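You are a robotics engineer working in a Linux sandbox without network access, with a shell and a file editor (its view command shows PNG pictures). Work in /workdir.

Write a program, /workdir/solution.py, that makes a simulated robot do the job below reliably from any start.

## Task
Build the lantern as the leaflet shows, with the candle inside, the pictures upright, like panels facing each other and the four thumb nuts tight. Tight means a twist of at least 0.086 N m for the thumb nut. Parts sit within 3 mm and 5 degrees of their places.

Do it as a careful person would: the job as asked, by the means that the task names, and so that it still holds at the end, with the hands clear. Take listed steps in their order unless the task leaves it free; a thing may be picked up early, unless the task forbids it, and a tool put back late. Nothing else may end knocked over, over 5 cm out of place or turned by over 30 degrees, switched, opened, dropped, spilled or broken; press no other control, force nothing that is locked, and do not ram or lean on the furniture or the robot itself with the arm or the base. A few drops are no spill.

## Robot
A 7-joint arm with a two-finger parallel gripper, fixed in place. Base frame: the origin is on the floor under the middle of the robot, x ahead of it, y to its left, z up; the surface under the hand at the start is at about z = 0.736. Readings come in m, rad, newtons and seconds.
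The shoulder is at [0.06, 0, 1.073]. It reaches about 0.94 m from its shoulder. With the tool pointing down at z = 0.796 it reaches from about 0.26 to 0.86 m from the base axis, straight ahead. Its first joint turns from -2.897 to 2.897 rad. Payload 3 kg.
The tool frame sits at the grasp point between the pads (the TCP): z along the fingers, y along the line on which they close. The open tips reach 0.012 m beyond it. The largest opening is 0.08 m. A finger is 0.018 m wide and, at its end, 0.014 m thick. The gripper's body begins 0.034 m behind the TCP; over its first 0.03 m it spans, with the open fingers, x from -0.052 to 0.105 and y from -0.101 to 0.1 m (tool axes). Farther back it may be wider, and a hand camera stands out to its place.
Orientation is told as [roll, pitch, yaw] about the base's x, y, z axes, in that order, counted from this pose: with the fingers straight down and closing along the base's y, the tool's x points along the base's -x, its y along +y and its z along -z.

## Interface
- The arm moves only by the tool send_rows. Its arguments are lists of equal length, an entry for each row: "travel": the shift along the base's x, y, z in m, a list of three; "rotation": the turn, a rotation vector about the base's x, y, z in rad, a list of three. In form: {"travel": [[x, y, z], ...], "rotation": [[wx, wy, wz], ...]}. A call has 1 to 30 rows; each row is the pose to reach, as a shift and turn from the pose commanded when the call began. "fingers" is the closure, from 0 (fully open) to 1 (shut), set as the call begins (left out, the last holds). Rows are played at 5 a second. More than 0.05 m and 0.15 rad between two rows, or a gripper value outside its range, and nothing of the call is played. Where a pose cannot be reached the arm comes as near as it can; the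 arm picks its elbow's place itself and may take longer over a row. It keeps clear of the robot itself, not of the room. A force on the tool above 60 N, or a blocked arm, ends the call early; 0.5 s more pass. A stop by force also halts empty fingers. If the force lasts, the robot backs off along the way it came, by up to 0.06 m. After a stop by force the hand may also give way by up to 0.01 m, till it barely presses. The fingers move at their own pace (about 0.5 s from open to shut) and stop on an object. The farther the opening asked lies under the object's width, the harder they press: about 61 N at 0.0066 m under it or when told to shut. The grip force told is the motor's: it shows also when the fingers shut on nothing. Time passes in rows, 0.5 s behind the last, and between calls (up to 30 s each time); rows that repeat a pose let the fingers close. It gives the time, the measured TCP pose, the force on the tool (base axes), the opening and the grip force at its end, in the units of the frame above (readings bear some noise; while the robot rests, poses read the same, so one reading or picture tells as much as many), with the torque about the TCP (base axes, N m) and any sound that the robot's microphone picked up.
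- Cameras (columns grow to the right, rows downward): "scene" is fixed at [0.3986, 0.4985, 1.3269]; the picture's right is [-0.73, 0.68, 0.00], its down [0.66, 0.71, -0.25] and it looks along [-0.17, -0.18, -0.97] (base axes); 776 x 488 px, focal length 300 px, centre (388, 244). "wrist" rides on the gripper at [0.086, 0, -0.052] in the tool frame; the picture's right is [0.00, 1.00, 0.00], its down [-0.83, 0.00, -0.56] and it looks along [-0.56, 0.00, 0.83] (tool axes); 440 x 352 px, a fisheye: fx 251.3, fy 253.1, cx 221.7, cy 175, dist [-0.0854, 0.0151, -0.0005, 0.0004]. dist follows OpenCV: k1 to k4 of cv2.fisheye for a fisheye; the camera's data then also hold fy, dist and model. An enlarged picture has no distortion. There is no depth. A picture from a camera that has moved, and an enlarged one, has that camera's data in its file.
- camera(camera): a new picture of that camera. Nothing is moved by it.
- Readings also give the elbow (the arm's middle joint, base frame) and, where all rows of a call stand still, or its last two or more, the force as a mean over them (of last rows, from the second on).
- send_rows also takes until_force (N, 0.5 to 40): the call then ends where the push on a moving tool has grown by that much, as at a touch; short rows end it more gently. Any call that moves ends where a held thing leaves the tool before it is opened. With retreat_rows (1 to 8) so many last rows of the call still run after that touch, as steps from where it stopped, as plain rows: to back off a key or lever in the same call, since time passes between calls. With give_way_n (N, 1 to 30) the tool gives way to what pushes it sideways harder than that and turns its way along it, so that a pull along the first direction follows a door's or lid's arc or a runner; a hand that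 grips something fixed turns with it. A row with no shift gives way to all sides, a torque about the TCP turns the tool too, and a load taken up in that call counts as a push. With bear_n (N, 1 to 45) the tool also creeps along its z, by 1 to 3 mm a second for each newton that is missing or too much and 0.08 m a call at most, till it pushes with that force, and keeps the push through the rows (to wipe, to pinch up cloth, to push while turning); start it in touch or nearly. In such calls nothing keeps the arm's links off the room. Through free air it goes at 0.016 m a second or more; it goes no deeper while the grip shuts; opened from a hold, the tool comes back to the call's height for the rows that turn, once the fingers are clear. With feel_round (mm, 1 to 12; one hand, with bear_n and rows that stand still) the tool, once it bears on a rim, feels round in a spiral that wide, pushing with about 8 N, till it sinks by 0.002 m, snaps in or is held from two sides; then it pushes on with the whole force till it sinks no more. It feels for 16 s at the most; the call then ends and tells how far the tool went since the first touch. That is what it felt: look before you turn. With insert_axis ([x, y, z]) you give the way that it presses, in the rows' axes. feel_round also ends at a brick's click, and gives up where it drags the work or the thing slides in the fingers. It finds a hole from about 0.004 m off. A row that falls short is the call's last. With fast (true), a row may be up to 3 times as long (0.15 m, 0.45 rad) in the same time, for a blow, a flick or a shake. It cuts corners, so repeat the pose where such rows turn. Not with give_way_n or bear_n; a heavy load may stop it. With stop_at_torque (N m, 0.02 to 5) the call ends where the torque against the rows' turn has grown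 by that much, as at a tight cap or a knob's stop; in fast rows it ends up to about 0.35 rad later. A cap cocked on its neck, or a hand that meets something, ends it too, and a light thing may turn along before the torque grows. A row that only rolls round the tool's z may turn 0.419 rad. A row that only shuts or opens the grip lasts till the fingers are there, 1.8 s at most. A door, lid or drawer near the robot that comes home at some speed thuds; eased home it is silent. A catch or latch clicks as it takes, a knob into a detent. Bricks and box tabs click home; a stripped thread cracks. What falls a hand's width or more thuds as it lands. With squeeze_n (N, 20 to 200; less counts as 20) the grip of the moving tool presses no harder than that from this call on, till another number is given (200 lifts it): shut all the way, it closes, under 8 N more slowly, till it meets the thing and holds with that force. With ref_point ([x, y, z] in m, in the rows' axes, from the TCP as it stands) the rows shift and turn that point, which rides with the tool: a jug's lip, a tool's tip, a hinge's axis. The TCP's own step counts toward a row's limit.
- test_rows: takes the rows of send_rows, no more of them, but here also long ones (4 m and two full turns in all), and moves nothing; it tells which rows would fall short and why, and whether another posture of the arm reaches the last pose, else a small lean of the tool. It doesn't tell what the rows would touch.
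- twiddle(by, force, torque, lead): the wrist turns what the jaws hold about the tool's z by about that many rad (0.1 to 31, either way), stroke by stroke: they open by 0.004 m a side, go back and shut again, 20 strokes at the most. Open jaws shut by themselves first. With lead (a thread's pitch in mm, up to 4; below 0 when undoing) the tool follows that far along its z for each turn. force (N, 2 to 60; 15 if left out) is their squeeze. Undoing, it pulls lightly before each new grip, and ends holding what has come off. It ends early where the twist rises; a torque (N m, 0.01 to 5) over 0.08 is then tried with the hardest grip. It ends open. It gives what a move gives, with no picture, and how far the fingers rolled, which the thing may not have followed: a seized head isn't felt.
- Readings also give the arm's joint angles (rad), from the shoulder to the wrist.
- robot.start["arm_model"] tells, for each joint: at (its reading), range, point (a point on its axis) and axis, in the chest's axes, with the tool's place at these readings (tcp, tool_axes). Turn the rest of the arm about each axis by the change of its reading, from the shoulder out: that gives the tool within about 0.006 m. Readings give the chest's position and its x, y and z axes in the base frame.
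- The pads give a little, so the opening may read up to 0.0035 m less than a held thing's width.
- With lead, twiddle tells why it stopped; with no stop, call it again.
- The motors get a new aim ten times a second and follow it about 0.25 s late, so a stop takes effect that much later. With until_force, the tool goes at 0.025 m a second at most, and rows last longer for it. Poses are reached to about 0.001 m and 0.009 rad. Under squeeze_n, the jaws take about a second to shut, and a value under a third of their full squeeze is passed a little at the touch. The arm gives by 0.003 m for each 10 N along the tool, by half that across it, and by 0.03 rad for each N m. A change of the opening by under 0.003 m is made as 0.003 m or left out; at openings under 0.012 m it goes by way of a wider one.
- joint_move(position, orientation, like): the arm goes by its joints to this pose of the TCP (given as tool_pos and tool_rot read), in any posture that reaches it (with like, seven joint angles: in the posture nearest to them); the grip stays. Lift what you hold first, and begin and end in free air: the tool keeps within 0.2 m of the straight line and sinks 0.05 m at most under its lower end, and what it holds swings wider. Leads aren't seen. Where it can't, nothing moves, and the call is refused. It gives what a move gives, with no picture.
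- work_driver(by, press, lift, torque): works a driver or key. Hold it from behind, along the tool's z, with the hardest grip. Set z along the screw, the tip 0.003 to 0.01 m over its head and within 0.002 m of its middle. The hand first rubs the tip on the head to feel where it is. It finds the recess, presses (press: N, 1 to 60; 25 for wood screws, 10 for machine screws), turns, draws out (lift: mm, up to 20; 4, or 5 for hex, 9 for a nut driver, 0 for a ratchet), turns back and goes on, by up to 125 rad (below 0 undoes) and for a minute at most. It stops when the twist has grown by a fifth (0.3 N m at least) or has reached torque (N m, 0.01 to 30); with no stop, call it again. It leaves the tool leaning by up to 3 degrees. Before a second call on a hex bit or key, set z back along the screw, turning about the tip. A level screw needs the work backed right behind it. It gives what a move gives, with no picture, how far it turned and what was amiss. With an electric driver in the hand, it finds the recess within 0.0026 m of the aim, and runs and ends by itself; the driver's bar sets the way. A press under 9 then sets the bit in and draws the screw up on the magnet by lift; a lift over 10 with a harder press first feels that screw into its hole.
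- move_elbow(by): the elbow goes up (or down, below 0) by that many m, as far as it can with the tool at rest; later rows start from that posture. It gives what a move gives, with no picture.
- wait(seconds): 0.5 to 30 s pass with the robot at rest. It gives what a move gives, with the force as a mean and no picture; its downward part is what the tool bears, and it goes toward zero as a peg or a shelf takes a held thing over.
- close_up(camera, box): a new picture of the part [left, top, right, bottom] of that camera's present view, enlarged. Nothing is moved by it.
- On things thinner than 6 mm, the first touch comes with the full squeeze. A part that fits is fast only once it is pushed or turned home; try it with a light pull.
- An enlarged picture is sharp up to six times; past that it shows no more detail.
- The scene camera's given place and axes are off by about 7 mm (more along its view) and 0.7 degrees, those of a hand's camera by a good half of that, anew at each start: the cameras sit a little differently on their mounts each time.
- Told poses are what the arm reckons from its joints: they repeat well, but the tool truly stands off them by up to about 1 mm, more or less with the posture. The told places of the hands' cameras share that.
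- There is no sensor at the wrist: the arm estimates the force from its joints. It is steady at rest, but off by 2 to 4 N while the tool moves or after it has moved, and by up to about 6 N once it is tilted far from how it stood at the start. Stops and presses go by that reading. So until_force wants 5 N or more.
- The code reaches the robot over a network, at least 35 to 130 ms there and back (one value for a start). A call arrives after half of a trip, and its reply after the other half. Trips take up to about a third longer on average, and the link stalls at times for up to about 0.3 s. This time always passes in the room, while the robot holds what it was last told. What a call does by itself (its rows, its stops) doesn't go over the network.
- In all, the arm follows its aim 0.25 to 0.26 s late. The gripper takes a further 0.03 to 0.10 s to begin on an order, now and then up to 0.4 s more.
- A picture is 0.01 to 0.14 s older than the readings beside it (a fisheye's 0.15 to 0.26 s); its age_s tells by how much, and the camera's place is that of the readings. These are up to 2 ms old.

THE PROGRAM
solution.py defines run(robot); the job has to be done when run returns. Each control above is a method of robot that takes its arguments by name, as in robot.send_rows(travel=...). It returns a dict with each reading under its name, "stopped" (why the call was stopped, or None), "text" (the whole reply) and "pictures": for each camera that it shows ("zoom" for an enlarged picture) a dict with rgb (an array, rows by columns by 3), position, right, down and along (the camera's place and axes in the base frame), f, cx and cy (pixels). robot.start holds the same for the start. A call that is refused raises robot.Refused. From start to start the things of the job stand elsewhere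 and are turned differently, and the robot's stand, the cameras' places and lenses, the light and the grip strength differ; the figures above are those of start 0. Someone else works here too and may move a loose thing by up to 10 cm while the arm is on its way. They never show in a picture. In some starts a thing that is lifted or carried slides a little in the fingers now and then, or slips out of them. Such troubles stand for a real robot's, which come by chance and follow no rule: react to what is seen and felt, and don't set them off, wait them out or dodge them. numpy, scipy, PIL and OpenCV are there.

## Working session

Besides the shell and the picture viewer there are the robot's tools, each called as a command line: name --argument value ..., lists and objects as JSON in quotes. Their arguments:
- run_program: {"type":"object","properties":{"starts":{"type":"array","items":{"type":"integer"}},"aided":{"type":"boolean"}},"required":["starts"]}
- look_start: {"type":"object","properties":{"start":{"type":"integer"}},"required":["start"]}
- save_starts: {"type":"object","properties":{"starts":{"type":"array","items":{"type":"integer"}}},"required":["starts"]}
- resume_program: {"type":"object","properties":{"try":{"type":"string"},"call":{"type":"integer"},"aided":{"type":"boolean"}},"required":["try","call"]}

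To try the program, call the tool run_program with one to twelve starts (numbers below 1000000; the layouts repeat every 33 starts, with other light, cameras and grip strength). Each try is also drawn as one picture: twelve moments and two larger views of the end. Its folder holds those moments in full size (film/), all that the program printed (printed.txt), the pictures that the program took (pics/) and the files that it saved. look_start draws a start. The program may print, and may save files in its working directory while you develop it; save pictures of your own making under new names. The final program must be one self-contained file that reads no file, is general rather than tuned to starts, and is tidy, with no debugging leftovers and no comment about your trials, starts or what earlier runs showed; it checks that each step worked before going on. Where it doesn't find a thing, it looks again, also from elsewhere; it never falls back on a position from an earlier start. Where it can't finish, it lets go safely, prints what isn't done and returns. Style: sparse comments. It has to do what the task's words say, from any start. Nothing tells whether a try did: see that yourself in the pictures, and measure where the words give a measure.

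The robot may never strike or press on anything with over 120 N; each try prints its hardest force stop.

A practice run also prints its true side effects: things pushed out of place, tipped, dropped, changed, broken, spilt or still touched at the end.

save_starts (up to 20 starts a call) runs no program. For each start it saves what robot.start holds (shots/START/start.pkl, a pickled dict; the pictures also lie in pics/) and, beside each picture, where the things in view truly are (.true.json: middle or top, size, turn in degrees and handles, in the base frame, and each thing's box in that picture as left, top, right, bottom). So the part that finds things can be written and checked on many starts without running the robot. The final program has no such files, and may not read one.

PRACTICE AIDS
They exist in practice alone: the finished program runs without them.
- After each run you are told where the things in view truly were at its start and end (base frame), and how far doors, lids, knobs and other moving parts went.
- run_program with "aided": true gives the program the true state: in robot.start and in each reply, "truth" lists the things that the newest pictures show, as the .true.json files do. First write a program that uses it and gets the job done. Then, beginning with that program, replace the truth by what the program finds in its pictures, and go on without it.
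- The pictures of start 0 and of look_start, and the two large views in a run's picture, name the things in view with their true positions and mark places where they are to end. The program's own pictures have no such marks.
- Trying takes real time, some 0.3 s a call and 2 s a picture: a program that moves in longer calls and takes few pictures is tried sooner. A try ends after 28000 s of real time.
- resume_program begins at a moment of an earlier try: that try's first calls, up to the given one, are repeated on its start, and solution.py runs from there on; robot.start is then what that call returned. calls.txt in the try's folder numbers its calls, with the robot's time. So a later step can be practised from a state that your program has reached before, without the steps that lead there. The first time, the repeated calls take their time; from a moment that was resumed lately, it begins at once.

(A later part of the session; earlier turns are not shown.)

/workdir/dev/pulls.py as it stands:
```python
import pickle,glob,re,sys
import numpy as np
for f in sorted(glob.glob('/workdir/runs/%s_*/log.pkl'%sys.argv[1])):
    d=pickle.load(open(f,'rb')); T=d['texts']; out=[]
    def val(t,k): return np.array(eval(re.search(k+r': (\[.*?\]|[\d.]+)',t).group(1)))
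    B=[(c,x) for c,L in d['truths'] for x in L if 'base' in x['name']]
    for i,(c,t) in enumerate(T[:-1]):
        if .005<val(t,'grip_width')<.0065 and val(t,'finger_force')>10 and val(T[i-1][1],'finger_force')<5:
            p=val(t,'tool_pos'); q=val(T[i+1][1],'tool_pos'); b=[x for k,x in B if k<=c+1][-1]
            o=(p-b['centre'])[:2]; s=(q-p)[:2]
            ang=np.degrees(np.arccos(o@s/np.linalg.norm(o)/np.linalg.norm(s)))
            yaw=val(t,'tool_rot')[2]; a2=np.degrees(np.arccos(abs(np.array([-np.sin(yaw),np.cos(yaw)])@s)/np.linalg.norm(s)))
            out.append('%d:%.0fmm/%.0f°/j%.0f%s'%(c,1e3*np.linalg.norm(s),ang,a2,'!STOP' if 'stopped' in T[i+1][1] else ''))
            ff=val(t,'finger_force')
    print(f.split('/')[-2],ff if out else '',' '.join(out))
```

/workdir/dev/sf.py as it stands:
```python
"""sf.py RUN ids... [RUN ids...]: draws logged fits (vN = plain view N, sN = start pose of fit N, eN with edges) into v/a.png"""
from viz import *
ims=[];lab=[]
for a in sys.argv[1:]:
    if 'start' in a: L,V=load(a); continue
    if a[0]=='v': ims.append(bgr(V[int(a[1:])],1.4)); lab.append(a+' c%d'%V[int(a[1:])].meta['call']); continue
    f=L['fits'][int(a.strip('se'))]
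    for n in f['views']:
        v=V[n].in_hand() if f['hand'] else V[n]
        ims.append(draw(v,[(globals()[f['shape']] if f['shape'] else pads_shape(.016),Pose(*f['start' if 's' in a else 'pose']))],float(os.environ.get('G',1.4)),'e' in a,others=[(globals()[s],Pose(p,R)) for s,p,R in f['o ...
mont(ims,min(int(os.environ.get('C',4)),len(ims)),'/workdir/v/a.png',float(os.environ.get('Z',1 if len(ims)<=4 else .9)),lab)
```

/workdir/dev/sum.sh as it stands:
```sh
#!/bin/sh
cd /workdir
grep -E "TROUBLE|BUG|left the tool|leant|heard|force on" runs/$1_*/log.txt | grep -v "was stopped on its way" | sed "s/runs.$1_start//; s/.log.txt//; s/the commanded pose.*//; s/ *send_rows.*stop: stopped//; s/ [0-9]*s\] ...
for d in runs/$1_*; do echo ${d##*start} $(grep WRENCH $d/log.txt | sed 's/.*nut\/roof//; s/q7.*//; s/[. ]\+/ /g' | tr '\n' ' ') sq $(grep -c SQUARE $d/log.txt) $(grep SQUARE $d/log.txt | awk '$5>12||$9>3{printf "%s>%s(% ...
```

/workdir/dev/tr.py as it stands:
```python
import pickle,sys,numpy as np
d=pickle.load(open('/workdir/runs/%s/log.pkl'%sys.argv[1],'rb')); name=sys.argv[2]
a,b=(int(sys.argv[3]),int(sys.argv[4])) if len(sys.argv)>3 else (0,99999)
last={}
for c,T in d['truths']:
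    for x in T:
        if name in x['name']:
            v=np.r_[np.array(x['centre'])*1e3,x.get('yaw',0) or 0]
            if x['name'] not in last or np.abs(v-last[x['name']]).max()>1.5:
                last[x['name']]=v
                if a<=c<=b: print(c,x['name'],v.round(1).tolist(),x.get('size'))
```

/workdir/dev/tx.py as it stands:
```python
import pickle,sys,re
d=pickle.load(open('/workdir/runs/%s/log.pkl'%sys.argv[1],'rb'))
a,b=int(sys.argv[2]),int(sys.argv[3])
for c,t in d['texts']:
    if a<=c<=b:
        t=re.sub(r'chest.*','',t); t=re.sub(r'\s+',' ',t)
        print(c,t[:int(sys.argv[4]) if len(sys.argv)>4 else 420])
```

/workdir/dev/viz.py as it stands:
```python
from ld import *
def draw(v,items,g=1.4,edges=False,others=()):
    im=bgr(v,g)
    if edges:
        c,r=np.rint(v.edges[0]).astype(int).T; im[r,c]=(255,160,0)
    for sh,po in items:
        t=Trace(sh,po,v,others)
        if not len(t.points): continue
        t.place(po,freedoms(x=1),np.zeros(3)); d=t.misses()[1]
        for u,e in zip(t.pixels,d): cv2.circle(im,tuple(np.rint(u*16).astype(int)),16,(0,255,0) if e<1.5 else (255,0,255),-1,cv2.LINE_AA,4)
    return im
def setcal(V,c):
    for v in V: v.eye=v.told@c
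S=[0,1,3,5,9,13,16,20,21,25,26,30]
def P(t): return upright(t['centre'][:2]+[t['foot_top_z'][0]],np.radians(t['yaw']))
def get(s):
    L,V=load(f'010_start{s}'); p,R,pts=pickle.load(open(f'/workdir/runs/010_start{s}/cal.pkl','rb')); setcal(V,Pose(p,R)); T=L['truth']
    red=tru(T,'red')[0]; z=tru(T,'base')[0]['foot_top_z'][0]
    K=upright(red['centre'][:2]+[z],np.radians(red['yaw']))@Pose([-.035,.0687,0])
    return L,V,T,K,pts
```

run_program --starts '[1221,1223,1227,1230,1233,1235,1237,1241,1246,1251,1253]' --aided true

```text
start 1221: the program ran to its end; ended at 6494 s after 2533 calls; force stops 0; side effects: lantern nut on the floor; picture: runs/055_start1221/film.png
truly, at the start (base frame, m): lantern base middle [0.468, 0.509, 0.817], turned -11.0 degrees; battery candle middle [0.613, 0.523, 0.769], turned 157.0 degrees; lantern roof middle [0.267, 0.473, 0.758], turned -8.0 degrees; grooved post middle [0.207, 0.604, 0.806], turned -8.0 degrees; red lantern panel middle [0.309, 0.589, 0.804], turned -8.0 degrees; grooved post middle [0.213, 0.649, 0.806], turned -8.0 degrees; cream lantern panel middle [0.315, 0.633, 0.804], turned -8.0 degrees; grooved post middle [0.219, 0.693, 0.806], turned -8.0 degrees; red lantern panel middle [0.321, 0.678, 0.804], turned -8.0 degrees; grooved post middle [0.225, 0.738, 0.806], turned -8.0 degrees; cream lantern panel middle [0.327, 0.722, 0.804], turned -8.0 degrees; thumb nut middle [0.444, 0.35, 0.745], turned 43.0 degrees; thumb nut middle [0.444, 0.689, 0.745], turned -63.0 degrees; thumb nut middle [0.535, 0.291, 0.745], turned -29.0 degrees; thumb nut middle [0.46, 0.629, 0.745], turned -61.0 degrees; small pitcher middle [0.127, 0.507, 0.763], turned -7.0 degrees
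truly, at the end (base frame, m): lantern base middle [0.479, 0.471, 0.817], turned -6.0 degrees; lantern roof middle [0.479, 0.471, 0.903], turned -5.0 degrees; grooved post middle [0.536, 0.517, 0.818], turned 86.0 degrees; red lantern panel middle [0.484, 0.522, 0.82], turned 174.0 degrees; grooved post middle [0.433, 0.528, 0.818], turned 84.0 degrees; grooved post middle [0.526, 0.414, 0.818], turned 84.0 degrees; thumb nut middle [0.444, 0.35, 0.745], turned 43.0 degrees; thumb nut middle [0.444, 0.689, 0.745], turned -63.0 degrees; thumb nut middle [0.46, 0.629, 0.745], turned -61.0 degrees; tea towel middle [0.807, 0.485, 0.755], its own corners [[0.816, 0.574, 0.738], [0.9, 0.526, 0.737], [0.868, 0.536, 0.77], [0.734, 0.424, 0.737]], 25% lying open
Not done: nuts (a nut was not found).

start 1223: the program ran to its end; ended at 2043 s after 962 calls; force stops 0; side effects: none; picture: runs/055_start1223/film.png
truly, at the start (base frame, m): lantern base middle [0.52, 0.481, 0.823], turned 6.0 degrees; battery candle middle [0.431, 0.352, 0.775], turned -47.0 degrees; lantern roof middle [0.304, 0.405, 0.765], turned 11.0 degrees; grooved post middle [0.261, 0.52, 0.813], turned 3.0 degrees; red lantern panel middle [0.364, 0.524, 0.81], turned 3.0 degrees; grooved post middle [0.259, 0.565, 0.813], turned 3.0 degrees; cream lantern panel middle [0.362, 0.569, 0.81], turned 3.0 degrees; grooved post middle [0.257, 0.61, 0.813], turned 3.0 degrees; red lantern panel middle [0.36, 0.614, 0.81], turned 3.0 degrees; grooved post middle [0.255, 0.655, 0.813], turned 3.0 degrees; cream lantern panel middle [0.358, 0.658, 0.81], turned 3.0 degrees; thumb nut middle [0.524, 0.365, 0.751], turned 68.0 degrees; thumb nut middle [0.66, 0.477, 0.751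], turned -52.0 degrees; thumb nut middle [0.602, 0.615, 0.751], turned -125.0 degrees; thumb nut middle [0.497, 0.645, 0.751], turned -3.0 degrees; clay teapot middle [0.154, 0.357, 0.765], turned 3.0 degrees
truly, at the end (base frame, m): lantern base middle [0.623, 0.43, 0.823], turned 34.0 degrees; lantern roof middle [0.623, 0.43, 0.91], turned 33.0 degrees; grooved post middle [0.637, 0.502, 0.825], turned 123.0 degrees; red lantern panel middle [0.58, 0.402, 0.826], turned 124.0 degrees; cream lantern panel middle [0.594, 0.475, 0.826], turned -146.0 degrees; grooved post middle [0.551, 0.445, 0.825], turned 34.0 degrees; grooved post middle [0.608, 0.358, 0.825], turned 32.0 degrees; thumb nut middle [0.695, 0.416, 0.907], turned -162.0 degrees; thumb nut middle [0.608, 0.358, 0.907], turned -16.0 degrees; thumb nut middle [0.637, 0.502, 0.907], turned -153.0 degrees; thumb nut middle [0.551, 0.445, 0.907], turned -131.0 degrees; tea towel middle [0.855, 0.535, 0.762], its own corners [[0.849, 0.625, 0.745], [0.94, 0.592, 0.743], [0.906, 0.596, 0.777], [0.793, 0.463, 0.744]], 25% lying open
The lantern is built and its four nuts are tight.

start 1227: the program ran to its end; ended at 1978 s after 923 calls; force stops 0; side effects: none; picture: runs/055_start1227/film.png
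truly, at the start (base frame, m): lantern base middle [0.435, -0.742, 0.828], turned -14.0 degrees; battery candle middle [0.252, -0.636, 0.78], turned -85.0 degrees; lantern roof middle [0.264, -0.457, 0.769], turned 78.0 degrees; grooved post middle [0.398, -0.455, 0.817], turned -92.0 degrees; red lantern panel middle [0.392, -0.558, 0.815], turned -92.0 degrees; grooved post middle [0.443, -0.457, 0.817], turned -92.0 degrees; cream lantern panel middle [0.437, -0.56, 0.815], turned -92.0 degrees; grooved post middle [0.488, -0.459, 0.817], turned -92.0 degrees; red lantern panel middle [0.482, -0.561, 0.815], turned -92.0 degrees; grooved post middle [0.533, -0.46, 0.817], turned -92.0 degrees; cream lantern panel middle [0.527, -0.563, 0.815], turned -92.0 degrees; thumb nut middle [0.171, -0.643, 0.756], turned 85.0 degrees; thumb nut middle [0.327, -0.707, 0.756], turned 138.0 degrees; thumb nut middle [0.268, -0.737, 0.756], turned 88.0 degrees; thumb nut middle [0.153, -0.74, 0.756], turned 174.0 degrees; clay teapot middle [0.274, -0.263, 0.77], turned -100.0 degrees
truly, at the end (base frame, m): lantern base middle [0.277, -0.66, 0.828], turned 4.0 degrees; lantern roof middle [0.277, -0.661, 0.914], turned 94.0 degrees; red lantern panel middle [0.273, -0.608, 0.831], turned 4.0 degrees; grooved post middle [0.326, -0.605, 0.829], turned -177.0 degrees; grooved post middle [0.222, -0.612, 0.829], turned 93.0 degrees; thumb nut middle [0.222, -0.612, 0.912], turned -63.0 degrees; thumb nut middle [0.333, -0.709, 0.912], turned 68.0 degrees; thumb nut middle [0.229, -0.715, 0.912], turned 95.0 degrees; thumb nut middle [0.326, -0.605, 0.912], turned 131.0 degrees; parts rack middle [0.463, -0.525, 0.763], turned -93.0 degrees; leaflet middle [0.665, -0.693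, 0.879], turned -99.0 degrees; small pitcher middle [0.352, -0.309, 0.774], turned -100.0 degrees; tea strainer middle [0.436, -0.327, 0.761], turned -100.0 degrees
The lantern is built and its four nuts are tight.

start 1230: the program ran to its end; ended at 2025 s after 895 calls; force stops 0; side effects: none; picture: runs/055_start1230/film.png
truly, at the start (base frame, m): lantern base middle [0.675, 0.522, 0.83], turned -5.0 degrees; battery candle middle [0.661, 0.394, 0.782], turned 59.0 degrees; lantern roof middle [0.461, 0.396, 0.771], turned -6.0 degrees; grooved post middle [0.359, 0.514, 0.819], turned 8.0 degrees; red lantern panel middle [0.461, 0.527, 0.817], turned 8.0 degrees; grooved post middle [0.353, 0.558, 0.819], turned 8.0 degrees; cream lantern panel middle [0.455, 0.571, 0.817], turned 8.0 degrees; grooved post middle [0.346, 0.603, 0.819], turned 8.0 degrees; red lantern panel middle [0.448, 0.616, 0.817], turned 8.0 degrees; grooved post middle [0.34, 0.647, 0.819], turned 8.0 degrees; cream lantern panel middle [0.442, 0.66, 0.817], turned 8.0 degrees; thumb nut middle [0.335, 0.362, 0.758], turned -167.0 degrees; thumb nut middle [0.313, 0.427, 0.758], turned -83.0 degrees; thumb nut middle [0.553, 0.598, 0.758], turned -144.0 degrees; thumb nut middle [0.724, 0.396, 0.758], turned 138.0 degrees; clay teapot middle [0.236, 0.368, 0.772], turned 3.0 degrees
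truly, at the end (base frame, m): lantern base middle [0.623, 0.403, 0.83], turned -2.0 degrees; lantern roof middle [0.623, 0.403, 0.916], turned -2.0 degrees; grooved post middle [0.673, 0.349, 0.831], turned 87.0 degrees; cream lantern panel middle [0.572, 0.405, 0.833], turned 88.0 degrees; grooved post middle [0.573, 0.456, 0.831], turned 89.0 degrees; red lantern panel middle [0.621, 0.352, 0.833], turned -2.0 degrees; grooved post middle [0.569, 0.353, 0.831], turned 88.0 degrees; thumb nut middle [0.573, 0.457, 0.914], turned 78.0 degrees; thumb nut middle [0.569, 0.353, 0.914], turned -6.0 degrees; thumb nut middle [0.673, 0.349, 0.914], turned 30.0 degrees; thumb nut middle [0.677, 0.453, 0.914], turned -110.0 degrees; parts rack middle [0.417, 0.59, 0.765], turned 8.0 degrees; small pitcher middle [0.263, 0.454, 0.776], turned 3.0 degrees
The lantern is built and its four nuts are tight.

start 1233: the program ran to its end; ended at 3020 s after 1504 calls; force stops 0; side effects: none; picture: runs/055_start1233/film.png
truly, at the start (base frame, m): lantern base middle [0.644, 0.466, 0.831], turned -8.0 degrees; battery candle middle [0.771, 0.441, 0.783], turned 145.0 degrees; lantern roof middle [0.417, 0.37, 0.772], turned -95.0 degrees; grooved post middle [0.389, 0.504, 0.82], turned -4.0 degrees; red lantern panel middle [0.491, 0.495, 0.818], turned -4.0 degrees; grooved post middle [0.392, 0.549, 0.82], turned -4.0 degrees; cream lantern panel middle [0.494, 0.54, 0.818], turned -4.0 degrees; grooved post middle [0.395, 0.594, 0.82], turned -4.0 degrees; red lantern panel middle [0.498, 0.585, 0.818], turned -4.0 degrees; grooved post middle [0.398, 0.639, 0.82], turned -4.0 degrees; cream lantern panel middle [0.501, 0.63, 0.818],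 turned -4.0 degrees; thumb nut middle [0.564, 0.364, 0.759], turned 41.0 degrees; thumb nut middle [0.687, 0.587, 0.759], turned -65.0 degrees; thumb nut middle [0.757, 0.254, 0.759], turned -179.0 degrees; thumb nut middle [0.62, 0.291, 0.759], turned 78.0 degrees
truly, at the end (base frame, m): lantern base middle [0.657, 0.345, 0.831], turned 26.0 degrees; battery candle middle [0.657, 0.345, 0.803], turned -38.0 degrees; lantern roof middle [0.417, 0.37, 0.772], turned -95.0 degrees; grooved post middle [0.68, 0.414, 0.832], turned 115.0 degrees; red lantern panel middle [0.68, 0.298, 0.834], turned 26.0 degrees; grooved post middle [0.726, 0.321, 0.832], turned -63.0 degrees; cream lantern panel middle [0.611, 0.322, 0.834], turned 116.0 degrees; grooved post middle [0.588, 0.368, 0.832], turned 117.0 degrees; red lantern panel middle [0.635, 0.392, 0.834], turned -154.0 degrees; grooved post middle [0.633, 0.275, 0.832], turned 115.0 degrees; cream lantern panel middle [0.481, 0.549, 0.777], turned -26.0 degrees; thumb nut middle [0.521, 0.346, 0.759], turned -87.0 degrees; thumb nut middle [0.687, 0.587, 0.759], turned -65.0 degrees; thumb nut middle [0.521, 0.292, 0.762], turned -12.0 degrees; parts rack middle [0.461, 0.566, 0.766], turned -5.0 degrees; small pitcher middle [0.297, 0.445, 0.778], turned -8.0 degrees
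Not done: panels, roof, nuts (there is no way to take a panel).

start 1235: the program ran to its end; ended at 2015 s after 935 calls; force stops 0; side effects: none; picture: runs/055_start1235/film.png
truly, at the start (base frame, m): lantern base middle [0.573, 0.616, 0.82], turned 2.0 degrees; battery candle middle [0.491, 0.475, 0.772], turned 97.0 degrees; lantern roof middle [0.372, 0.389, 0.762], turned -2.0 degrees; grooved post middle [0.31, 0.543, 0.81], turned 3.0 degrees; red lantern panel middle [0.413, 0.548, 0.807], turned 3.0 degrees; grooved post middle [0.307, 0.588, 0.81], turned 3.0 degrees; cream lantern panel middle [0.41, 0.592, 0.807], turned 3.0 degrees; grooved post middle [0.304, 0.633, 0.81], turned 3.0 degrees; red lantern panel middle [0.407, 0.637, 0.807], turned 3.0 degrees; grooved post middle [0.302, 0.678, 0.81], turned 3.0 degrees; cream lantern panel middle [0.405, 0.682, 0.807], turned 3.0 degrees; thumb nut middle [0.561, 0.439, 0.748], turned -36.0 degrees; thumb nut middle [0.556, 0.384, 0.748], turned 1.0 degrees; thumb nut middle [0.577, 0.329, 0.748], turned -107.0 degrees; thumb nut middle [0.71, 0.509, 0.748], turned -84.0 degrees; tea caddy middle [0.124, 0.546, 0.767], turned -1.0 degrees
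truly, at the end (base frame, m): lantern base middle [0.582, 0.405, 0.82], turned -50.0 degrees; lantern roof middle [0.582, 0.405, 0.907], turned -140.0 degrees; grooved post middle [0.589, 0.479, 0.822], turned -49.0 degrees; grooved post middle [0.576, 0.332, 0.822], turned -49.0 degrees; red lantern panel middle [0.549, 0.446, 0.823], turned 40.0 degrees; grooved post middle [0.508, 0.411, 0.822], turned -51.0 degrees; cream lantern panel middle [0.542, 0.371, 0.823], turned -50.0 degrees; thumb nut middle [0.575, 0.332, 0.904], turned 145.0 degrees; thumb nut middle [0.655, 0.399, 0.904], turned 124.0 degrees; thumb nut middle [0.588, 0.479, 0.904], turned 160.0 degrees; thumb nut middle [0.509, 0.412, 0.904], turned -177.0 degrees; parts rack middle [0.374, 0.614, 0.756], turned 3.0 degrees; small pitcher middle [0.199, 0.459, 0.767], turned -1.0 degrees
The lantern is built and its four nuts are tight.

start 1237: the program ran to its end; ended at 1977 s after 935 calls; force stops 0; side effects: none; picture: runs/055_start1237/film.png
truly, at the start (base frame, m): lantern base middle [0.671, 0.61, 0.828], turned -14.0 degrees; battery candle middle [0.525, 0.566, 0.78], turned -10.0 degrees; lantern roof middle [0.407, 0.435, 0.769], turned -1.0 degrees; grooved post middle [0.3, 0.57, 0.817], turned -8.0 degrees; red lantern panel middle [0.402, 0.554, 0.815], turned -8.0 degrees; grooved post middle [0.306, 0.614, 0.817], turned -8.0 degrees; cream lantern panel middle [0.408, 0.599, 0.815], turned -8.0 degrees; grooved post middle [0.312, 0.659, 0.817], turned -8.0 degrees; red lantern panel middle [0.414, 0.643, 0.815], turned -8.0 degrees; grooved post middle [0.318, 0.703, 0.817], turned -8.0 degrees; cream lantern panel middle [0.42, 0.688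, 0.815], turned -8.0 degrees; thumb nut middle [0.308, 0.426, 0.756], turned 99.0 degrees; thumb nut middle [0.697, 0.394, 0.756], turned -39.0 degrees; thumb nut middle [0.622, 0.451, 0.756], turned 124.0 degrees; thumb nut middle [0.646, 0.372, 0.756], turned -162.0 degrees; small pitcher middle [0.227, 0.492, 0.775], turned -1.0 degrees
truly, at the end (base frame, m): lantern base middle [0.585, 0.439, 0.828], turned -15.0 degrees; lantern roof middle [0.585, 0.439, 0.914], turned -16.0 degrees; grooved post middle [0.548, 0.503, 0.829], turned 77.0 degrees; cream lantern panel middle [0.535, 0.453, 0.831], turned 74.0 degrees; grooved post middle [0.621, 0.375, 0.829], turned 76.0 degrees; red lantern panel middle [0.571, 0.389, 0.831], turned -15.0 degrees; grooved post middle [0.52, 0.403, 0.829], turned 74.0 degrees; thumb nut middle [0.521, 0.403, 0.912], turned -129.0 degrees; thumb nut middle [0.548, 0.503, 0.912], turned -178.0 degrees; thumb nut middle [0.621, 0.375, 0.912], turned 25.0 degrees; thumb nut middle [0.649, 0.476, 0.912], turned -125.0 degrees; tea towel middle [0.907, 0.534, 0.766], its own corners [[0.907, 0.624, 0.75], [0.995, 0.584, 0.748], [0.962, 0.591, 0.781], [0.839, 0.467, 0.748]], 25% lying open
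The lantern is built and its four nuts are tight.

start 1241: the program ran to its end; ended at 2553 s after 1210 calls; force stops 0; side effects: none; picture: runs/055_start1241/film.png
truly, at the start (base frame, m): lantern base middle [0.433, -0.723, 0.825], turned -98.0 degrees; battery candle middle [0.263, -0.73, 0.777], turned 10.0 degrees; lantern roof middle [0.28, -0.497, 0.766], turned -91.0 degrees; grooved post middle [0.406, -0.415, 0.814], turned -80.0 degrees; red lantern panel middle [0.423, -0.516, 0.812], turned -80.0 degrees; grooved post middle [0.45, -0.407, 0.814], turned -80.0 degrees; cream lantern panel middle [0.467, -0.508, 0.812], turned -80.0 degrees; grooved post middle [0.495, -0.399, 0.814], turned -80.0 degrees; red lantern panel middle [0.511, -0.5, 0.812], turned -80.0 degrees; grooved post middle [0.539, -0.391, 0.814], turned -80.0 degrees; cream lantern panel middle [0.556, -0.493, 0.812], turned -80.0 degrees; thumb nut middle [0.191, -0.74, 0.753], turned -35.0 degrees; thumb nut middle [0.328, -0.648, 0.753], turned 55.0 degrees; thumb nut middle [0.319, -0.754, 0.753], turned 129.0 degrees; thumb nut middle [0.283, -0.62, 0.753], turned 157.0 degrees; tea caddy middle [0.452, -0.227, 0.772], turned -95.0 degrees
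truly, at the end (base frame, m): lantern base middle [0.294, -0.673, 0.825], turned -76.0 degrees; lantern roof middle [0.294, -0.673, 0.911], turned -76.0 degrees; grooved post middle [0.256, -0.736, 0.826], turned -166.0 degrees; cream lantern panel middle [0.244, -0.686, 0.828], turned -76.0 degrees; grooved post middle [0.332, -0.61, 0.826], turned -166.0 degrees; red lantern panel middle [0.281, -0.623, 0.828], turned 14.0 degrees; grooved post middle [0.231, -0.635, 0.826], turned -76.0 degrees; thumb nut middle [0.357, -0.71, 0.909], turned 97.0 degrees; thumb nut middle [0.256, -0.736, 0.909], turned 150.0 degrees; thumb nut middle [0.231, -0.635, 0.909], turned 104.0 degrees; thumb nut middle [0.332, -0.61, 0.909], turned 19.0 degrees; parts rack middle [0.485, -0.47, 0.76], turned -80.0 degrees
The lantern is built and its four nuts are tight.

start 1246: the program ran to its end; ended at 1921 s after 876 calls; force stops 0; side effects: none; picture: runs/055_start1246/film.png
truly, at the start (base frame, m): lantern base middle [0.583, 0.112, 0.815], turned -76.0 degrees; battery candle middle [0.382, 0.092, 0.767], turned -35.0 degrees; lantern roof middle [0.428, 0.26, 0.757], turned -95.0 degrees; grooved post middle [0.548, 0.378, 0.805], turned -78.0 degrees; red lantern panel middle [0.568, 0.277, 0.802], turned -78.0 degrees; grooved post middle [0.592, 0.388, 0.805], turned -78.0 degrees; cream lantern panel middle [0.612, 0.287, 0.802], turned -78.0 degrees; grooved post middle [0.636, 0.397, 0.805], turned -78.0 degrees; red lantern panel middle [0.656, 0.296, 0.802], turned -78.0 degrees; grooved post middle [0.68, 0.407, 0.805], turned -78.0 degrees; cream lantern panel middle [0.7, 0.306, 0.802], turned -78.0 degrees; thumb nut middle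 [0.54, -0.015, 0.743], turned 59.0 degrees; thumb nut middle [0.732, 0.197, 0.743], turned 80.0 degrees; thumb nut middle [0.472, 0.148, 0.743], turned -153.0 degrees; thumb nut middle [0.59, -0.012, 0.743], turned 126.0 degrees; tea towel middle [0.664, -0.218, 0.754], its own corners [[0.75, -0.194, 0.737], [0.735, -0.29, 0.735], [0.733, -0.256, 0.768], [0.58, -0.171, 0.735]], 25% lying open
truly, at the end (base frame, m): lantern base middle [0.718, -0.003, 0.815], turned -76.0 degrees; lantern roof middle [0.719, -0.003, 0.902], turned -166.0 degrees; grooved post middle [0.756, 0.06, 0.817], turned 15.0 degrees; cream lantern panel middle [0.706, 0.047, 0.818], turned -166.0 degrees; grooved post middle [0.681, -0.066, 0.817], turned 14.0 degrees; red lantern panel middle [0.669, -0.016, 0.818], turned -76.0 degrees; grooved post middle [0.655, 0.034, 0.817], turned 14.0 degrees; thumb nut middle [0.655, 0.035, 0.899], turned -178.0 degrees; thumb nut middle [0.681, -0.066, 0.899], turned 166.0 degrees; thumb nut middle [0.782, -0.04, 0.899], turned 157.0 degrees; thumb nut middle [0.756, 0.06, 0.899], turned 170.0 degrees; leaflet middle [0.88, 0.194, 0.867], turned -75.0 degrees; tea towel middle [0.664, -0.218, 0.754], its own corners [[0.75, -0.194, 0.737], [0.735, -0.29, 0.735], [0.733, -0.256, 0.768], [0.58, -0.171, 0.735]], 25% lying open; parts rack middle [0.627, 0.326, 0.751], turned -78.0 degrees
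The lantern is built and its four nuts are tight.

start 1251: the program ran to its end; ended at 2293 s after 1116 calls; force stops 0; side effects: none; picture: runs/055_start1251/film.png
truly, at the start (base frame, m): lantern base middle [0.631, -0.662, 0.827], turned -75.0 degrees; battery candle middle [0.386, -0.644, 0.779], turned 57.0 degrees; lantern roof middle [0.349, -0.44, 0.768], turned -84.0 degrees; grooved post middle [0.504, -0.415, 0.816], turned -74.0 degrees; red lantern panel middle [0.531, -0.515, 0.814], turned -74.0 degrees; grooved post middle [0.548, -0.403, 0.816], turned -74.0 degrees; cream lantern panel middle [0.574, -0.502, 0.814], turned -74.0 degrees; grooved post middle [0.591, -0.391, 0.816], turned -74.0 degrees; red lantern panel middle [0.617, -0.49, 0.814], turned -74.0 degrees; grooved post middle [0.634, -0.378, 0.816], turned -74.0 degrees; cream lantern panel middle [0.66, -0.478, 0.814], turned -74.0 degrees; thumb nut middle [0.382, -0.697, 0.755], turned -174.0 degrees; thumb nut middle [0.443, -0.387, 0.755], turned 113.0 degrees; thumb nut middle [0.468, -0.727, 0.755], turned 33.0 degrees; thumb nut middle [0.471, -0.682, 0.755], turned 86.0 degrees; small pitcher middle [0.436, -0.312, 0.773], turned -84.0 degrees
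truly, at the end (base frame, m): lantern base middle [0.379, -0.463, 0.827], turned -83.0 degrees; lantern roof middle [0.378, -0.464, 0.913], turned -83.0 degrees; grooved post middle [0.437, -0.509, 0.828], turned 7.0 degrees; red lantern panel middle [0.327, -0.471, 0.83], turned -83.0 degrees; grooved post middle [0.333, -0.521, 0.828], turned 8.0 degrees; cream lantern panel middle [0.372, -0.413, 0.83], turned 7.0 degrees; grooved post middle [0.424, -0.406, 0.828], turned 8.0 degrees; grooved post middle [0.321, -0.419, 0.828], turned 7.0 degrees; cream lantern panel middle [0.384, -0.516, 0.83], turned 7.0 degrees; thumb nut middle [0.321, -0.418, 0.911], turned 139.0 degrees; thumb nut middle [0.333, -0.521, 0.911], turned 59.0 degrees; thumb nut middle [0.424, -0.405, 0.911], turned 115.0 degrees; thumb nut middle [0.437, -0.509, 0.911], turned 82.0 degrees; clay teapot middle [0.348, -0.289, 0.769], turned -84.0 degrees; small pitcher middle [0.436, -0.312, 0.773], turned -84.0 degrees; tasting cup middle [0.329, -0.202, 0.764], turned -84.0 degrees
The lantern is built and its four nuts are tight.

start 1253: the program ran to its end; ended at 1745 s after 899 calls; force stops 1, the hardest at 60 N; side effects: none; picture: runs/055_start1253/film.png
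truly, at the start (base frame, m): lantern base middle [0.76, 0.298, 0.822], turned -120.0 degrees; battery candle middle [0.722, 0.471, 0.774], turned 72.0 degrees; lantern roof middle [0.405, 0.37, 0.763], turned -45.0 degrees; grooved post middle [0.443, 0.504, 0.811], turned -35.0 degrees; red lantern panel middle [0.526, 0.443, 0.809], turned -35.0 degrees; grooved post middle [0.469, 0.541, 0.811], turned -35.0 degrees; cream lantern panel middle [0.552, 0.48, 0.809], turned -35.0 degrees; grooved post middle [0.495, 0.578, 0.811], turned -35.0 degrees; red lantern panel middle [0.578, 0.516, 0.809], turned -35.0 degrees; grooved post middle [0.521, 0.614, 0.811], turned -35.0 degrees; cream lantern panel middle [0.604, 0.553, 0.809], turned -35.0 degrees; thumb nut middle [0.484, 0.217, 0.75], turned 20.0 degrees; thumb nut middle [0.656, 0.38, 0.75], turned 87.0 degrees; thumb nut middle [0.519, 0.285, 0.75], turned -121.0 degrees; thumb nut middle [0.385, 0.247, 0.75], turned -51.0 degrees; clay teapot middle [0.248, 0.448, 0.764], turned -40.0 degrees
truly, at the end (base frame, m): lantern base middle [0.667, 0.235, 0.822], turned -120.0 degrees; lantern roof middle [0.667, 0.236, 0.908], turned -30.0 degrees; grooved post middle [0.738, 0.254, 0.823], turned 60.0 degrees; red lantern panel middle [0.694, 0.279, 0.825], turned 150.0 degrees; grooved post middle [0.648, 0.306, 0.823], turned 63.0 degrees; cream lantern panel middle [0.623, 0.26, 0.825], turned 60.0 degrees; thumb nut middle [0.487, 0.208, 0.75], turned -71.0 degrees; thumb nut middle [0.738, 0.254, 0.906], turned 155.0 degrees; thumb nut middle [0.648, 0.306, 0.906], turned -112.0 degrees; leaflet middle [0.813, 0.592, 0.873], turned -41.0 degrees; parts rack middle [0.538, 0.52, 0.757], turned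 -35.0 degrees; tea strainer middle [0.384, 0.556, 0.755], turned -40.0 degrees; small pitcher middle [0.327, 0.493, 0.768], turned -40.0 degrees
Not done: nuts (the arm was stopped on its way).
```

```bash
cd /workdir; dev/sum.sh 055 | cut -c1-140 | head -90; timeout 300 python3 dev/pulls.py 055 | grep -c STOP
```

```text
1221:[99] in row 6: the held thing left the tool; 
1221:[529] in row 25: the held thing left the tool; 
1221:[531]     KEY heard thud, thud
1221:[783] TROUBLE find a nut was not found
1221:[1029] TROUBLE find a nut was not found
1221:[1288] TROUBLE find a nut was not found
1221:[1546] TROUBLE find a nut was not found
1221:[1800] TROUBLE find a nut was not found
1221:[2028] TROUBLE find a nut was not found
1221:[2277] TROUBLE find a nut was not found
1221:[2530] TROUBLE find a nut was not found
1223:[774] TROUBLE take the nut is not where it was
1233:[55] in row 6: the held thing left the tool; 
1233:[185] TROUBLE install there is no way to take a candle
1233:[330] in row 5: the held thing left the tool; 
1233:[562] in row 11: the held thing left the tool; 
1233:[562]     KEY heard thud
1233:[800] TROUBLE find a panel was not found
1233:[1012] TROUBLE find a panel was not found
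1233:[1130] TROUBLE install there is no way to take a panel
1233:[1160] TROUBLE install there is no way to take a panel
1233:[1413] TROUBLE find a panel was not found
1233:[1443] TROUBLE install there is no way to take a panel
1233:[1471] TROUBLE install there is no way to take a panel
1233:[1501] TROUBLE install there is no way to take a panel
1241:[269] in row 12: the held thing left the tool; 
1241:[269]     KEY heard thud
1241:[527] in row 4: the held thing left the tool; 
1241:[603] in row 5: the held thing left the tool; 
1241:[776] in row 7: the held thing left the tool; 
1251:[482] TROUBLE install there is no way to take a panel
1251:[896] TROUBLE screw_on there is no way to take a nut
1253:[191] in row 4: the held thing left the tool; 
1253:[479] in row 17: the held thing left the tool; 
1253:[479]     KEY heard thud
1253:[521] in row 27: the held thing left the tool; 
1253:[521]     KEY heard thud
1253:[565] in row 20: the held thing left the tool; 
1253:[565]     KEY heard thud
1253:[712] in row 6: the held thing left the tool; 
1253:[712]     KEY heard thud
1253:[847] in row 3: the force on the tool passed its F [2.7, 0.4, -2.0] T [-0.15, 0.13, 0.08] w 0.022 
1221 sq 4
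1223 [3 0 ] [1 0 ] [11 0 ] [11 0 ] sq 11
1227 [4 0 ] [15 0 ] [12 0 ] [2 0 ] sq 5 96>20(0.74,2.0s,1.33)
1230 [7 0 ] [8 0 ] [11 0 ] [7 0 ] sq 11 98>22(0.70,1.9s,0.87)
1233 sq 8 81>19(0.70,1.9s,1.24)
1235 [4 0 ] [ 4 -14 ] [11 -3 ] [ 7 -12 ] sq 9 145>26(0.68,1.9s,0.63)
1237 [11 0 ] [8 0 ] [9 0 ] [11 -1 ] sq 10
1241 [6 0 ] [14 0 ] [9 0 ] [8 0 ] sq 10 15>15(0.00,0.0s,1.44)
1246 [10 0 ] [0 0 ] [5 0 ] [2 0 ] sq 6 15>15(0.00,0.0s,1.70)
1251 [11 0 ] [1 0 ] [6 0 ] [1 0 ] sq 10
1253 sq 6
0/workdir/dev/pulls.py:11: RuntimeWarning: invalid value encountered in scalar divide
  ang=np.degrees(np.arccos(o@s/np.linalg.norm(o)/np.linalg.norm(s)))
/workdir/dev/pulls.py:12: RuntimeWarning: invalid value encountered in scalar divide
  yaw=val(t,'tool_rot')[2]; a2=np.degrees(np.arccos(abs(np.array([-np.sin(yaw),np.cos(yaw)])@s)/np.linalg.norm(s)))
```

```bash
cd /workdir && cat dev/lg.sh; dev/lg.sh 055_start1253 825 900 | cut -c1-190 | head -60; python3 dev/tx.py 055_start1253 840 856 900 | sed 's/ft_torque.*grip_w/ w/; s/joints allow[^]]*]//; s/the commanded pose.*//' | cut -c1-420
```

```text
#!/bin/sh
# lg.sh RUN from to : compact log between calls
grep "^\[" /workdir/runs/$1/log.txt | awk -v a=${2:-0} -v b=${3:-99999} '{c=substr($1,2)+0; if(c>=a&&c<=b)print}' | grep -v -E " q \[|match [a-z]+ 0.[6-9]|move_one|\] survey|squeeze_n|KEY (fingers|stops so|out of reach)" | sed -E 's/ [0-9]+s\] +/] /; s/, / /g; s/-0.0 /0 /g; s/0\.0([] ])/0\1/g' | sed -E "s/ T \[[^]]*\]//; s/the twist at the wrist//; s/.insert_axis.: \[0 0 -1\]//" | awk '/sense_grip/{n++; if(n%3==2)next}1' | cut -c1-${W:-150}
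[827] ALIGNED tool-axes [-0.4 -0.3 0.4] [-2.3 6.5 0.1]
[827] GAP 0.1
[828] screw_on
[828] plan nut None
[828] plan nut None
[828] plan nut tilt 0.57/0.57 clear 0.014/0.022
[828] take nut
[832] joint_move {} stop:  F [1.9 1.1 -1.5] w 0.045 
[833] SQUARE 26 2 dq 0.22 dt 1.2 q6 1.14
[835] fit#133 take NUT 0.85 [0.2 0.3 0] [0 0 -9.3]
[839] LOWER short -0.4 at -0.5 [1.6 -0.6 0.9]
[843] fit#134 sense_grip NUT 0.29 [2.2 -1.0 1.6] [0 0 -0]
[843] fit#136 sense_grip NUT 0.50 [-0.1 0 0.1] [0 0 0]
[843] GRIP nut mid [-5.5 -2.1 9.5] true-est [3.1 -0.4 -3.1]
[843] plan nut None
[843] plan nut None
[843] set_down
[846] fit#137 sense_grip NUT 0.42 [0.8 -0.1 -0.7] [0 0 0]
[846] fit#139 sense_grip NUT 0.54 [0 0 -0] [0 0 -0]
[846] GRIP nut mid [-4.4 -2.3 8.3] true-est [1.4 0.7 -1.7]
[847] send_rows {'until_force': 15} stop: stopped in row 3: the force on the tool passed its F [2.7 0.4 -2.0] w 0.022 
[847] TROUBLE set_down the arm was stopped on its way
[847] recover
[849] put_away
[849] plan nut None
[849] plan nut None
[849] plan nut None
[849] set_down
[852] fit#140 sense_grip NUT 0.57 [0 0.1 -0] [0 0 0]
[852] fit#142 sense_grip NUT 0.53 [0.1 0 -0.1] [0 0 0]
[852] GRIP nut mid [-4.4 -2.2 8.3] true-est [1.8 -0.1 -1.4]
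[853] TROUBLE set_down the arm was stopped on its way
[853] recover
[855] put_away
[855] plan nut None
[855] plan nut None
[855] plan nut None
[855] set_down
[857] fit#143 sense_grip NUT 0.49 [0.1 0 -0.1] [0 0 0]
[857] fit#145 sense_grip NUT 0.51 [0 0 0] [0 0 0]
[857] GRIP nut mid [-4.2 -2.2 8.2] true-est [1.9 0 -1.6]
[858] TROUBLE set_down the arm was stopped on its way
[858] recover
[860] put_away
[860] plan nut None
[860] plan nut None
[860] plan nut None
[860] set_down
[862] fit#146 sense_grip NUT 0.52 [0.3 0 -0.3] [0 0 0]
[862] fit#148 sense_grip NUT 0.48 [0 0 0] [0 0 -0]
[862] GRIP nut mid [-3.9 -2.2 8.0] true-est [1.3 -0.4 -1.7]
[863] TROUBLE set_down the arm was stopped on its way
[863] recover
[865] put_away
[865] plan nut None
[865] plan nut None
[865] plan nut None
[865] set_down
[867] fit#149 sense_grip NUT 0.48 [0.9 0 -0.8] [0 0 0]
[867] fit#151 sense_grip NUT 0.45 [-0.1 0 0.1] [0 0 0]
840 time: 1669.2 tool_pos: [0.6562, 0.3812, 0.7576] tool_rot: [0.003, 0.571, 2.309] contact_force: [1.3, -0.4, 0.6] mean force: [1.34, -0.47, 0.61]  width: 0.022 finger_force: 65.8 joint angles: [0.689, 0.958, -0.026, 1.461, -0.766, 0.85, -1.079] elbow: [0.2969, 0.193, 1.187]  
842 time: 1671.3 tool_pos: [0.6563, 0.3813, 0.7878] tool_rot: [0.003, 0.571, 2.309] contact_force: [1.6, -0.4, -3.3] mean force: [1.51, -0.36, -3.27]  width: 0.022 finger_force: 66.0 joint angles: [0.684, 0.894, -0.017, 1.494, -0.757, 0.878, -1.1] elbow: [0.2919, 0.1869, 1.2069]  
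844 time: 1675.3 tool_pos: [0.4702, 0.3096, 0.8307] tool_rot: [0.637, 0.847, 2.882] contact_force: [4.3, 1.0, -0.8] mean force: [4.08, 1.09, -0.79]  width: 0.022 finger_force: 65.9 joint angles: [0.967, 0.569, -0.047, 2.042, -0.939, 1.255, -1.007] elbow: [0.1989, 0.1949, 1.295]  
845 time: 1678.8 tool_pos: [0.4699, 0.3101, 0.7794] tool_rot: [0.637, 0.847, 2.882] contact_force: [2.8, 1.0, 0.8] mean force: [2.59, 0.86, 0.81]  width: 0.022 finger_force: 66.4 joint angles: [0.963, 0.691, -0.047, 1.993, -0.958, 1.208, -0.948] elbow: [0.2141, 0.2149, 1.264]  
847 time: 1680.2 tool_pos: [0.4691, 0.3119, 0.7738] tool_rot: [0.693, 0.861, 2.902] contact_force: [2.7, 0.4, -2.0]  width: 0.022 finger_force: 65.6 joint angles: [0.974, 0.731, -0.045, 1.948, -0.937, 1.26, -0.953] elbow: [0.2158, 0.2229, 1.2531]  stops so far: 1, the hardest at 60 N stopped in row 3: the force on the tool passed its limit at 60 N (the readings are from after the stop); 
849 time: 1682.0 tool_pos: [0.4687, 0.3108, 0.7935] tool_rot: [0.698, 0.862, 2.905] contact_force: [2.0, 1.4, -2.3] mean force: [2.08, 1.29, -2.12]  width: 0.022 finger_force: 65.8 joint angles: [0.974, 0.686, -0.044, 1.97, -0.932, 1.281, -0.972] elbow: [0.2111, 0.2161, 1.2659]  stops so far: 1, the hardest at 60 N
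850 time: 1685.8 tool_pos: [0.6543, 0.3848, 0.8342] tool_rot: [0.755, 0.866, 2.885] contact_force: [1.0, 1.0, -0.1] mean force: [1.09, 1.01, 0.04]  width: 0.022 finger_force: 65.8 joint angles: [0.871, 1.14, -0.098, 1.038, -0.871, 1.55, -1.417] elbow: [0.2729, 0.241, 1.1309]  stops so far: 1, the hardest at 60 N
851 time: 1689.5 tool_pos: [0.6544, 0.3845, 0.7781] tool_rot: [0.755, 0.866, 2.885] contact_force: [2.1, 1.1, -0.9] mean force: [2.04, 0.95, -0.33]  width: 0.022 finger_force: 65.9 joint angles: [0.866, 1.278, -0.099, 0.927, -0.862, 1.534, -1.395] elbow: [0.2781, 0.2429, 1.086]  stops so far: 1, the hardest at 60 N
853 time: 1690.9 tool_pos: [0.6554, 0.3867, 0.7755] tool_rot: [0.719, 0.873, 2.862] contact_force: [1.1, -0.7, 0.6]  width: 0.022 finger_force: 65.9 joint angles: [0.864, 1.272, -0.098, 0.939, -0.864, 1.508, -1.374] elbow: [0.278, 0.243, 1.0869]  stops so far: 1, the hardest at 60 N stopped in row 2: the force on the tool changed by as much as was asked; 
855 time: 1692.7 tool_pos: [0.6554, 0.386, 0.7947] tool_rot: [0.723, 0.871, 2.866] contact_force: [2.3, 0.8, -0.8] mean force: [2.24, 0.74, -0.64]  width: 0.022 finger_force: 65.6 joint angles: [0.866, 1.218, -0.098, 0.99, -0.867, 1.511, -1.381] elbow: [0.2771, 0.2419, 1.1049]  stops so far: 1, the hardest at 60 N
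856 time: 1695.3 tool_pos: [0.6543, 0.3846, 0.7782] tool_rot: [0.756, 0.864, 2.884] contact_force: [2.2, 1.6, 0.5] mean force: [2.24, 1.55, 0.47]  width: 0.022 finger_force: 65.8 joint angles: [0.866, 1.278, -0.099, 0.925, -0.86, 1.534, -1.396] elbow: [0.278, 0.243, 1.0859]  stops so far: 1, the hardest at 60 N
```

```bash
cd /workdir/dev && timeout 200 python3 sf.py 055_start1253 133 s134 136 139; python3 tr.py 055_start1253 nut 470 860 | cut -c1-80 | tail -42
```

```text
850 thumb nut [738.0, 254.0, 906.0, 155.0] [0.018, 0.018, 0.024]
850 thumb nut [648.0, 306.0, 906.0, -112.0] [0.018, 0.018, 0.024]
851 thumb nut [487.0, 208.0, 750.0, -71.0] [0.018, 0.018, 0.024]
851 thumb nut [657.0, 381.0, 772.0, 66.0] [0.018, 0.018, 0.024]
851 thumb nut [738.0, 254.0, 906.0, 155.0] [0.018, 0.018, 0.024]
851 thumb nut [648.0, 306.0, 906.0, -112.0] [0.018, 0.018, 0.024]
852 thumb nut [487.0, 208.0, 750.0, -71.0] [0.018, 0.018, 0.024]
852 thumb nut [657.0, 381.0, 772.0, 66.0] [0.018, 0.018, 0.024]
852 thumb nut [738.0, 254.0, 906.0, 155.0] [0.018, 0.018, 0.024]
852 thumb nut [648.0, 306.0, 906.0, -112.0] [0.018, 0.018, 0.024]
853 thumb nut [487.0, 208.0, 750.0, -71.0] [0.018, 0.018, 0.024]
853 thumb nut [658.0, 383.0, 769.0, 66.0] [0.018, 0.018, 0.024]
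853 thumb nut [738.0, 254.0, 906.0, 155.0] [0.018, 0.018, 0.024]
853 thumb nut [648.0, 306.0, 906.0, -112.0] [0.018, 0.018, 0.024]
854 thumb nut [487.0, 208.0, 750.0, -71.0] [0.018, 0.018, 0.024]
854 thumb nut [658.0, 383.0, 769.0, 66.0] [0.018, 0.018, 0.024]
854 thumb nut [738.0, 254.0, 906.0, 155.0] [0.018, 0.018, 0.024]
854 thumb nut [648.0, 306.0, 906.0, -112.0] [0.018, 0.018, 0.024]
855 thumb nut [487.0, 208.0, 750.0, -71.0] [0.018, 0.018, 0.024]
855 thumb nut [658.0, 383.0, 788.0, 66.0] [0.018, 0.018, 0.024]
855 thumb nut [738.0, 254.0, 906.0, 155.0] [0.018, 0.018, 0.024]
855 thumb nut [648.0, 306.0, 906.0, -112.0] [0.018, 0.018, 0.024]
856 thumb nut [487.0, 208.0, 750.0, -71.0] [0.018, 0.018, 0.024]
856 thumb nut [657.0, 381.0, 772.0, 66.0] [0.018, 0.018, 0.024]
856 thumb nut [738.0, 254.0, 906.0, 155.0] [0.018, 0.018, 0.024]
856 thumb nut [648.0, 306.0, 906.0, -112.0] [0.018, 0.018, 0.024]
857 thumb nut [487.0, 208.0, 750.0, -71.0] [0.018, 0.018, 0.024]
857 thumb nut [657.0, 381.0, 772.0, 66.0] [0.018, 0.018, 0.024]
857 thumb nut [738.0, 254.0, 906.0, 155.0] [0.018, 0.018, 0.024]
857 thumb nut [648.0, 306.0, 906.0, -112.0] [0.018, 0.018, 0.024]
858 thumb nut [487.0, 208.0, 750.0, -71.0] [0.018, 0.018, 0.024]
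858 thumb nut [657.0, 382.0, 771.0, 66.0] [0.018, 0.018, 0.024]
858 thumb nut [738.0, 254.0, 906.0, 155.0] [0.018, 0.018, 0.024]
858 thumb nut [648.0, 306.0, 906.0, -112.0] [0.018, 0.018, 0.024]
859 thumb nut [487.0, 208.0, 750.0, -71.0] [0.018, 0.018, 0.024]
859 thumb nut [657.0, 382.0, 771.0, 66.0] [0.018, 0.018, 0.024]
859 thumb nut [738.0, 254.0, 906.0, 155.0] [0.018, 0.018, 0.024]
859 thumb nut [648.0, 306.0, 906.0, -112.0] [0.018, 0.018, 0.024]
860 thumb nut [487.0, 208.0, 750.0, -71.0] [0.018, 0.018, 0.024]
860 thumb nut [657.0, 381.0, 791.0, 66.0] [0.018, 0.018, 0.024]
860 thumb nut [738.0, 254.0, 906.0, 155.0] [0.018, 0.018, 0.024]
860 thumb nut [648.0, 306.0, 906.0, -112.0] [0.018, 0.018, 0.024]
```

View /workdir/v/a.png

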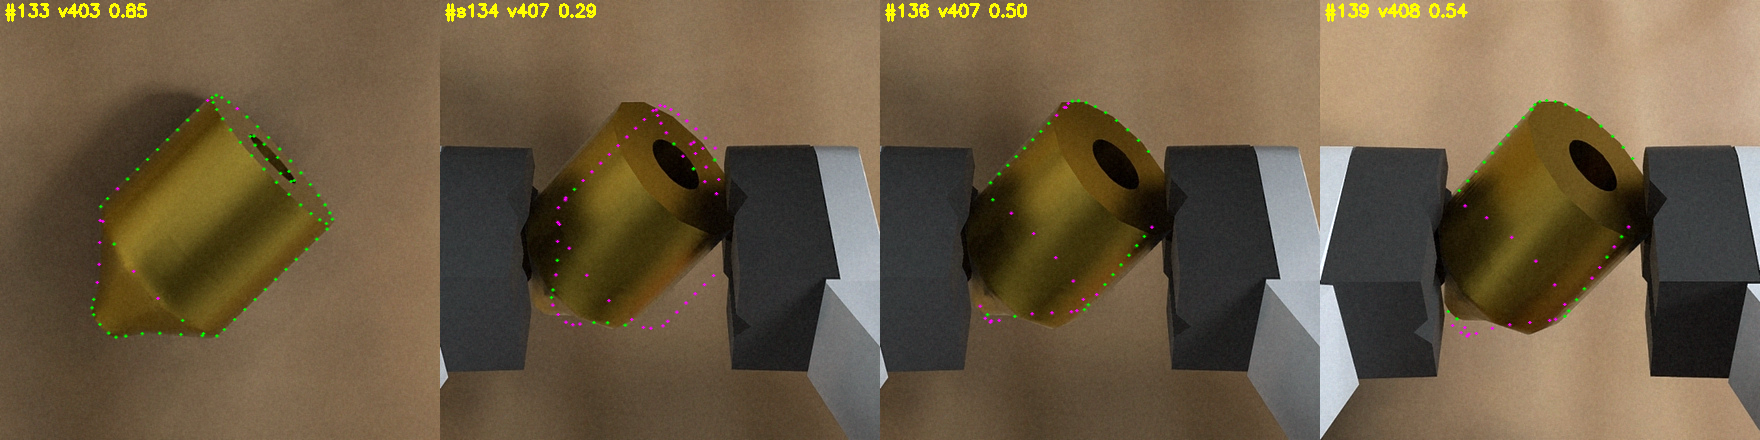

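```bash
cd /workdir && cat dev/drops.py; cat dev/carry.py | head -30; ls runs | sed 's/_start.*//' | uniq -c | tail -22 | tr '\n' ' '
```

```text
import pickle,sys,glob,re,numpy as np
for r in sys.argv[1:]:
  for d in sorted(glob.glob(f'runs/{r}_start*')):
    L=pickle.load(open(d+'/log.pkl','rb')); T=dict(L.get('truths',[]))
    for c,t in L.get('texts',[]):
        if 'left the tool' in t or 'shut on nothing' in t or 'thud' in t:
            pos=re.search(r'tool_pos: (.*)',t).group(1)
            a=T.get(c-1,[]); b=T[min([k for k in T if k>=c+20] or [max(T)])]
            p=np.array(eval(pos))
            def key(x): return (x['name'],tuple(np.round(x['centre'],2)))
            moved=[x for x in b if not any(x['name']==y['name'] and np.abs(np.subtract(x['centre'],y['centre'])).max()<.0025 for y in a)]
            prev=[tt for cc,tt in L['texts'] if cc<c][-1]; pp=np.array(eval(re.search(r'tool_pos: (.*)',prev).group(1)))
            held=min(a,key=lambda x:np.linalg.norm((np.array(x['centre'])-pp)*[1,1,.2]))
            print(d[5:],c,held['name'],held['centre'],'tool moved',np.round(p-pp,3).tolist(),'thud' in t,'->',[(x['centre'],x.get('size')) for x in moved if x['name']==held['name']])
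import pickle,sys,re,glob,numpy as np
rows=[]
for r in sorted(sum([glob.glob('/workdir/runs/%s_start*'%x) for x in sys.argv[1:]],[])):
    try: d=pickle.load(open(r+'/log.pkl','rb'))
    except Exception: continue
    tx={c:t for c,t in d.get('texts',[])}; d=None
    g=lambda t,k:[float(x) for x in re.search(k+r': \[?([-0-9., ]+)',t).group(1).replace(',',' ').split()]
    F=[g(t,'finger_force')[0] for t in tx.values() if 0.018<g(t,'grip_width')[0]<0.022]; F=[f for f in F if f>8]
    if not F: continue
    L=open(r+'/log.txt').read().split('\n'); out=[]
    for i,l in enumerate(L):
        if 'take base' in l:
            c0=int(l[1:].split()[0]); seq=[(c,g(t,'tool_pos'),g(t,'grip_width')[0],g(t,'contact_force')[2],g(t,'finger_force')[0]) for c,t in tx.items() if c0<c<c0+26]
            seq=[s for s in seq if s[4]>8 and s[2]<0.017]
            if len(seq)<2: continue
            P=np.array([s[1] for s in seq])
            out.append('d%d h%d w%.0f W%.0f%s'%(1e3*np.linalg.norm(P[-1,:2]-P[0,:2]),1e3*(P[:,2].max()-P[0,2]),1e3*max(s[2] for s in seq),-min(s[3] for s in seq),' LOST'*any(s[2]<.001 for s in seq)))
    s=int(r.split('start')[1]); rows.append((np.percentile(F,80),r[14:],s%33,out))
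for x in sorted(rows): print('%.0f'%x[0],x[1],x[2],'|'.join(x[3]))
     12 033       1 034      11 035       3 037       1 038       1 039       3 040       1 041      11 042       1 043       1 044       1 045       1 046       1 047      11 048      11 049       1 050      11 051      11 052      11 053       1 054      11 055 
```

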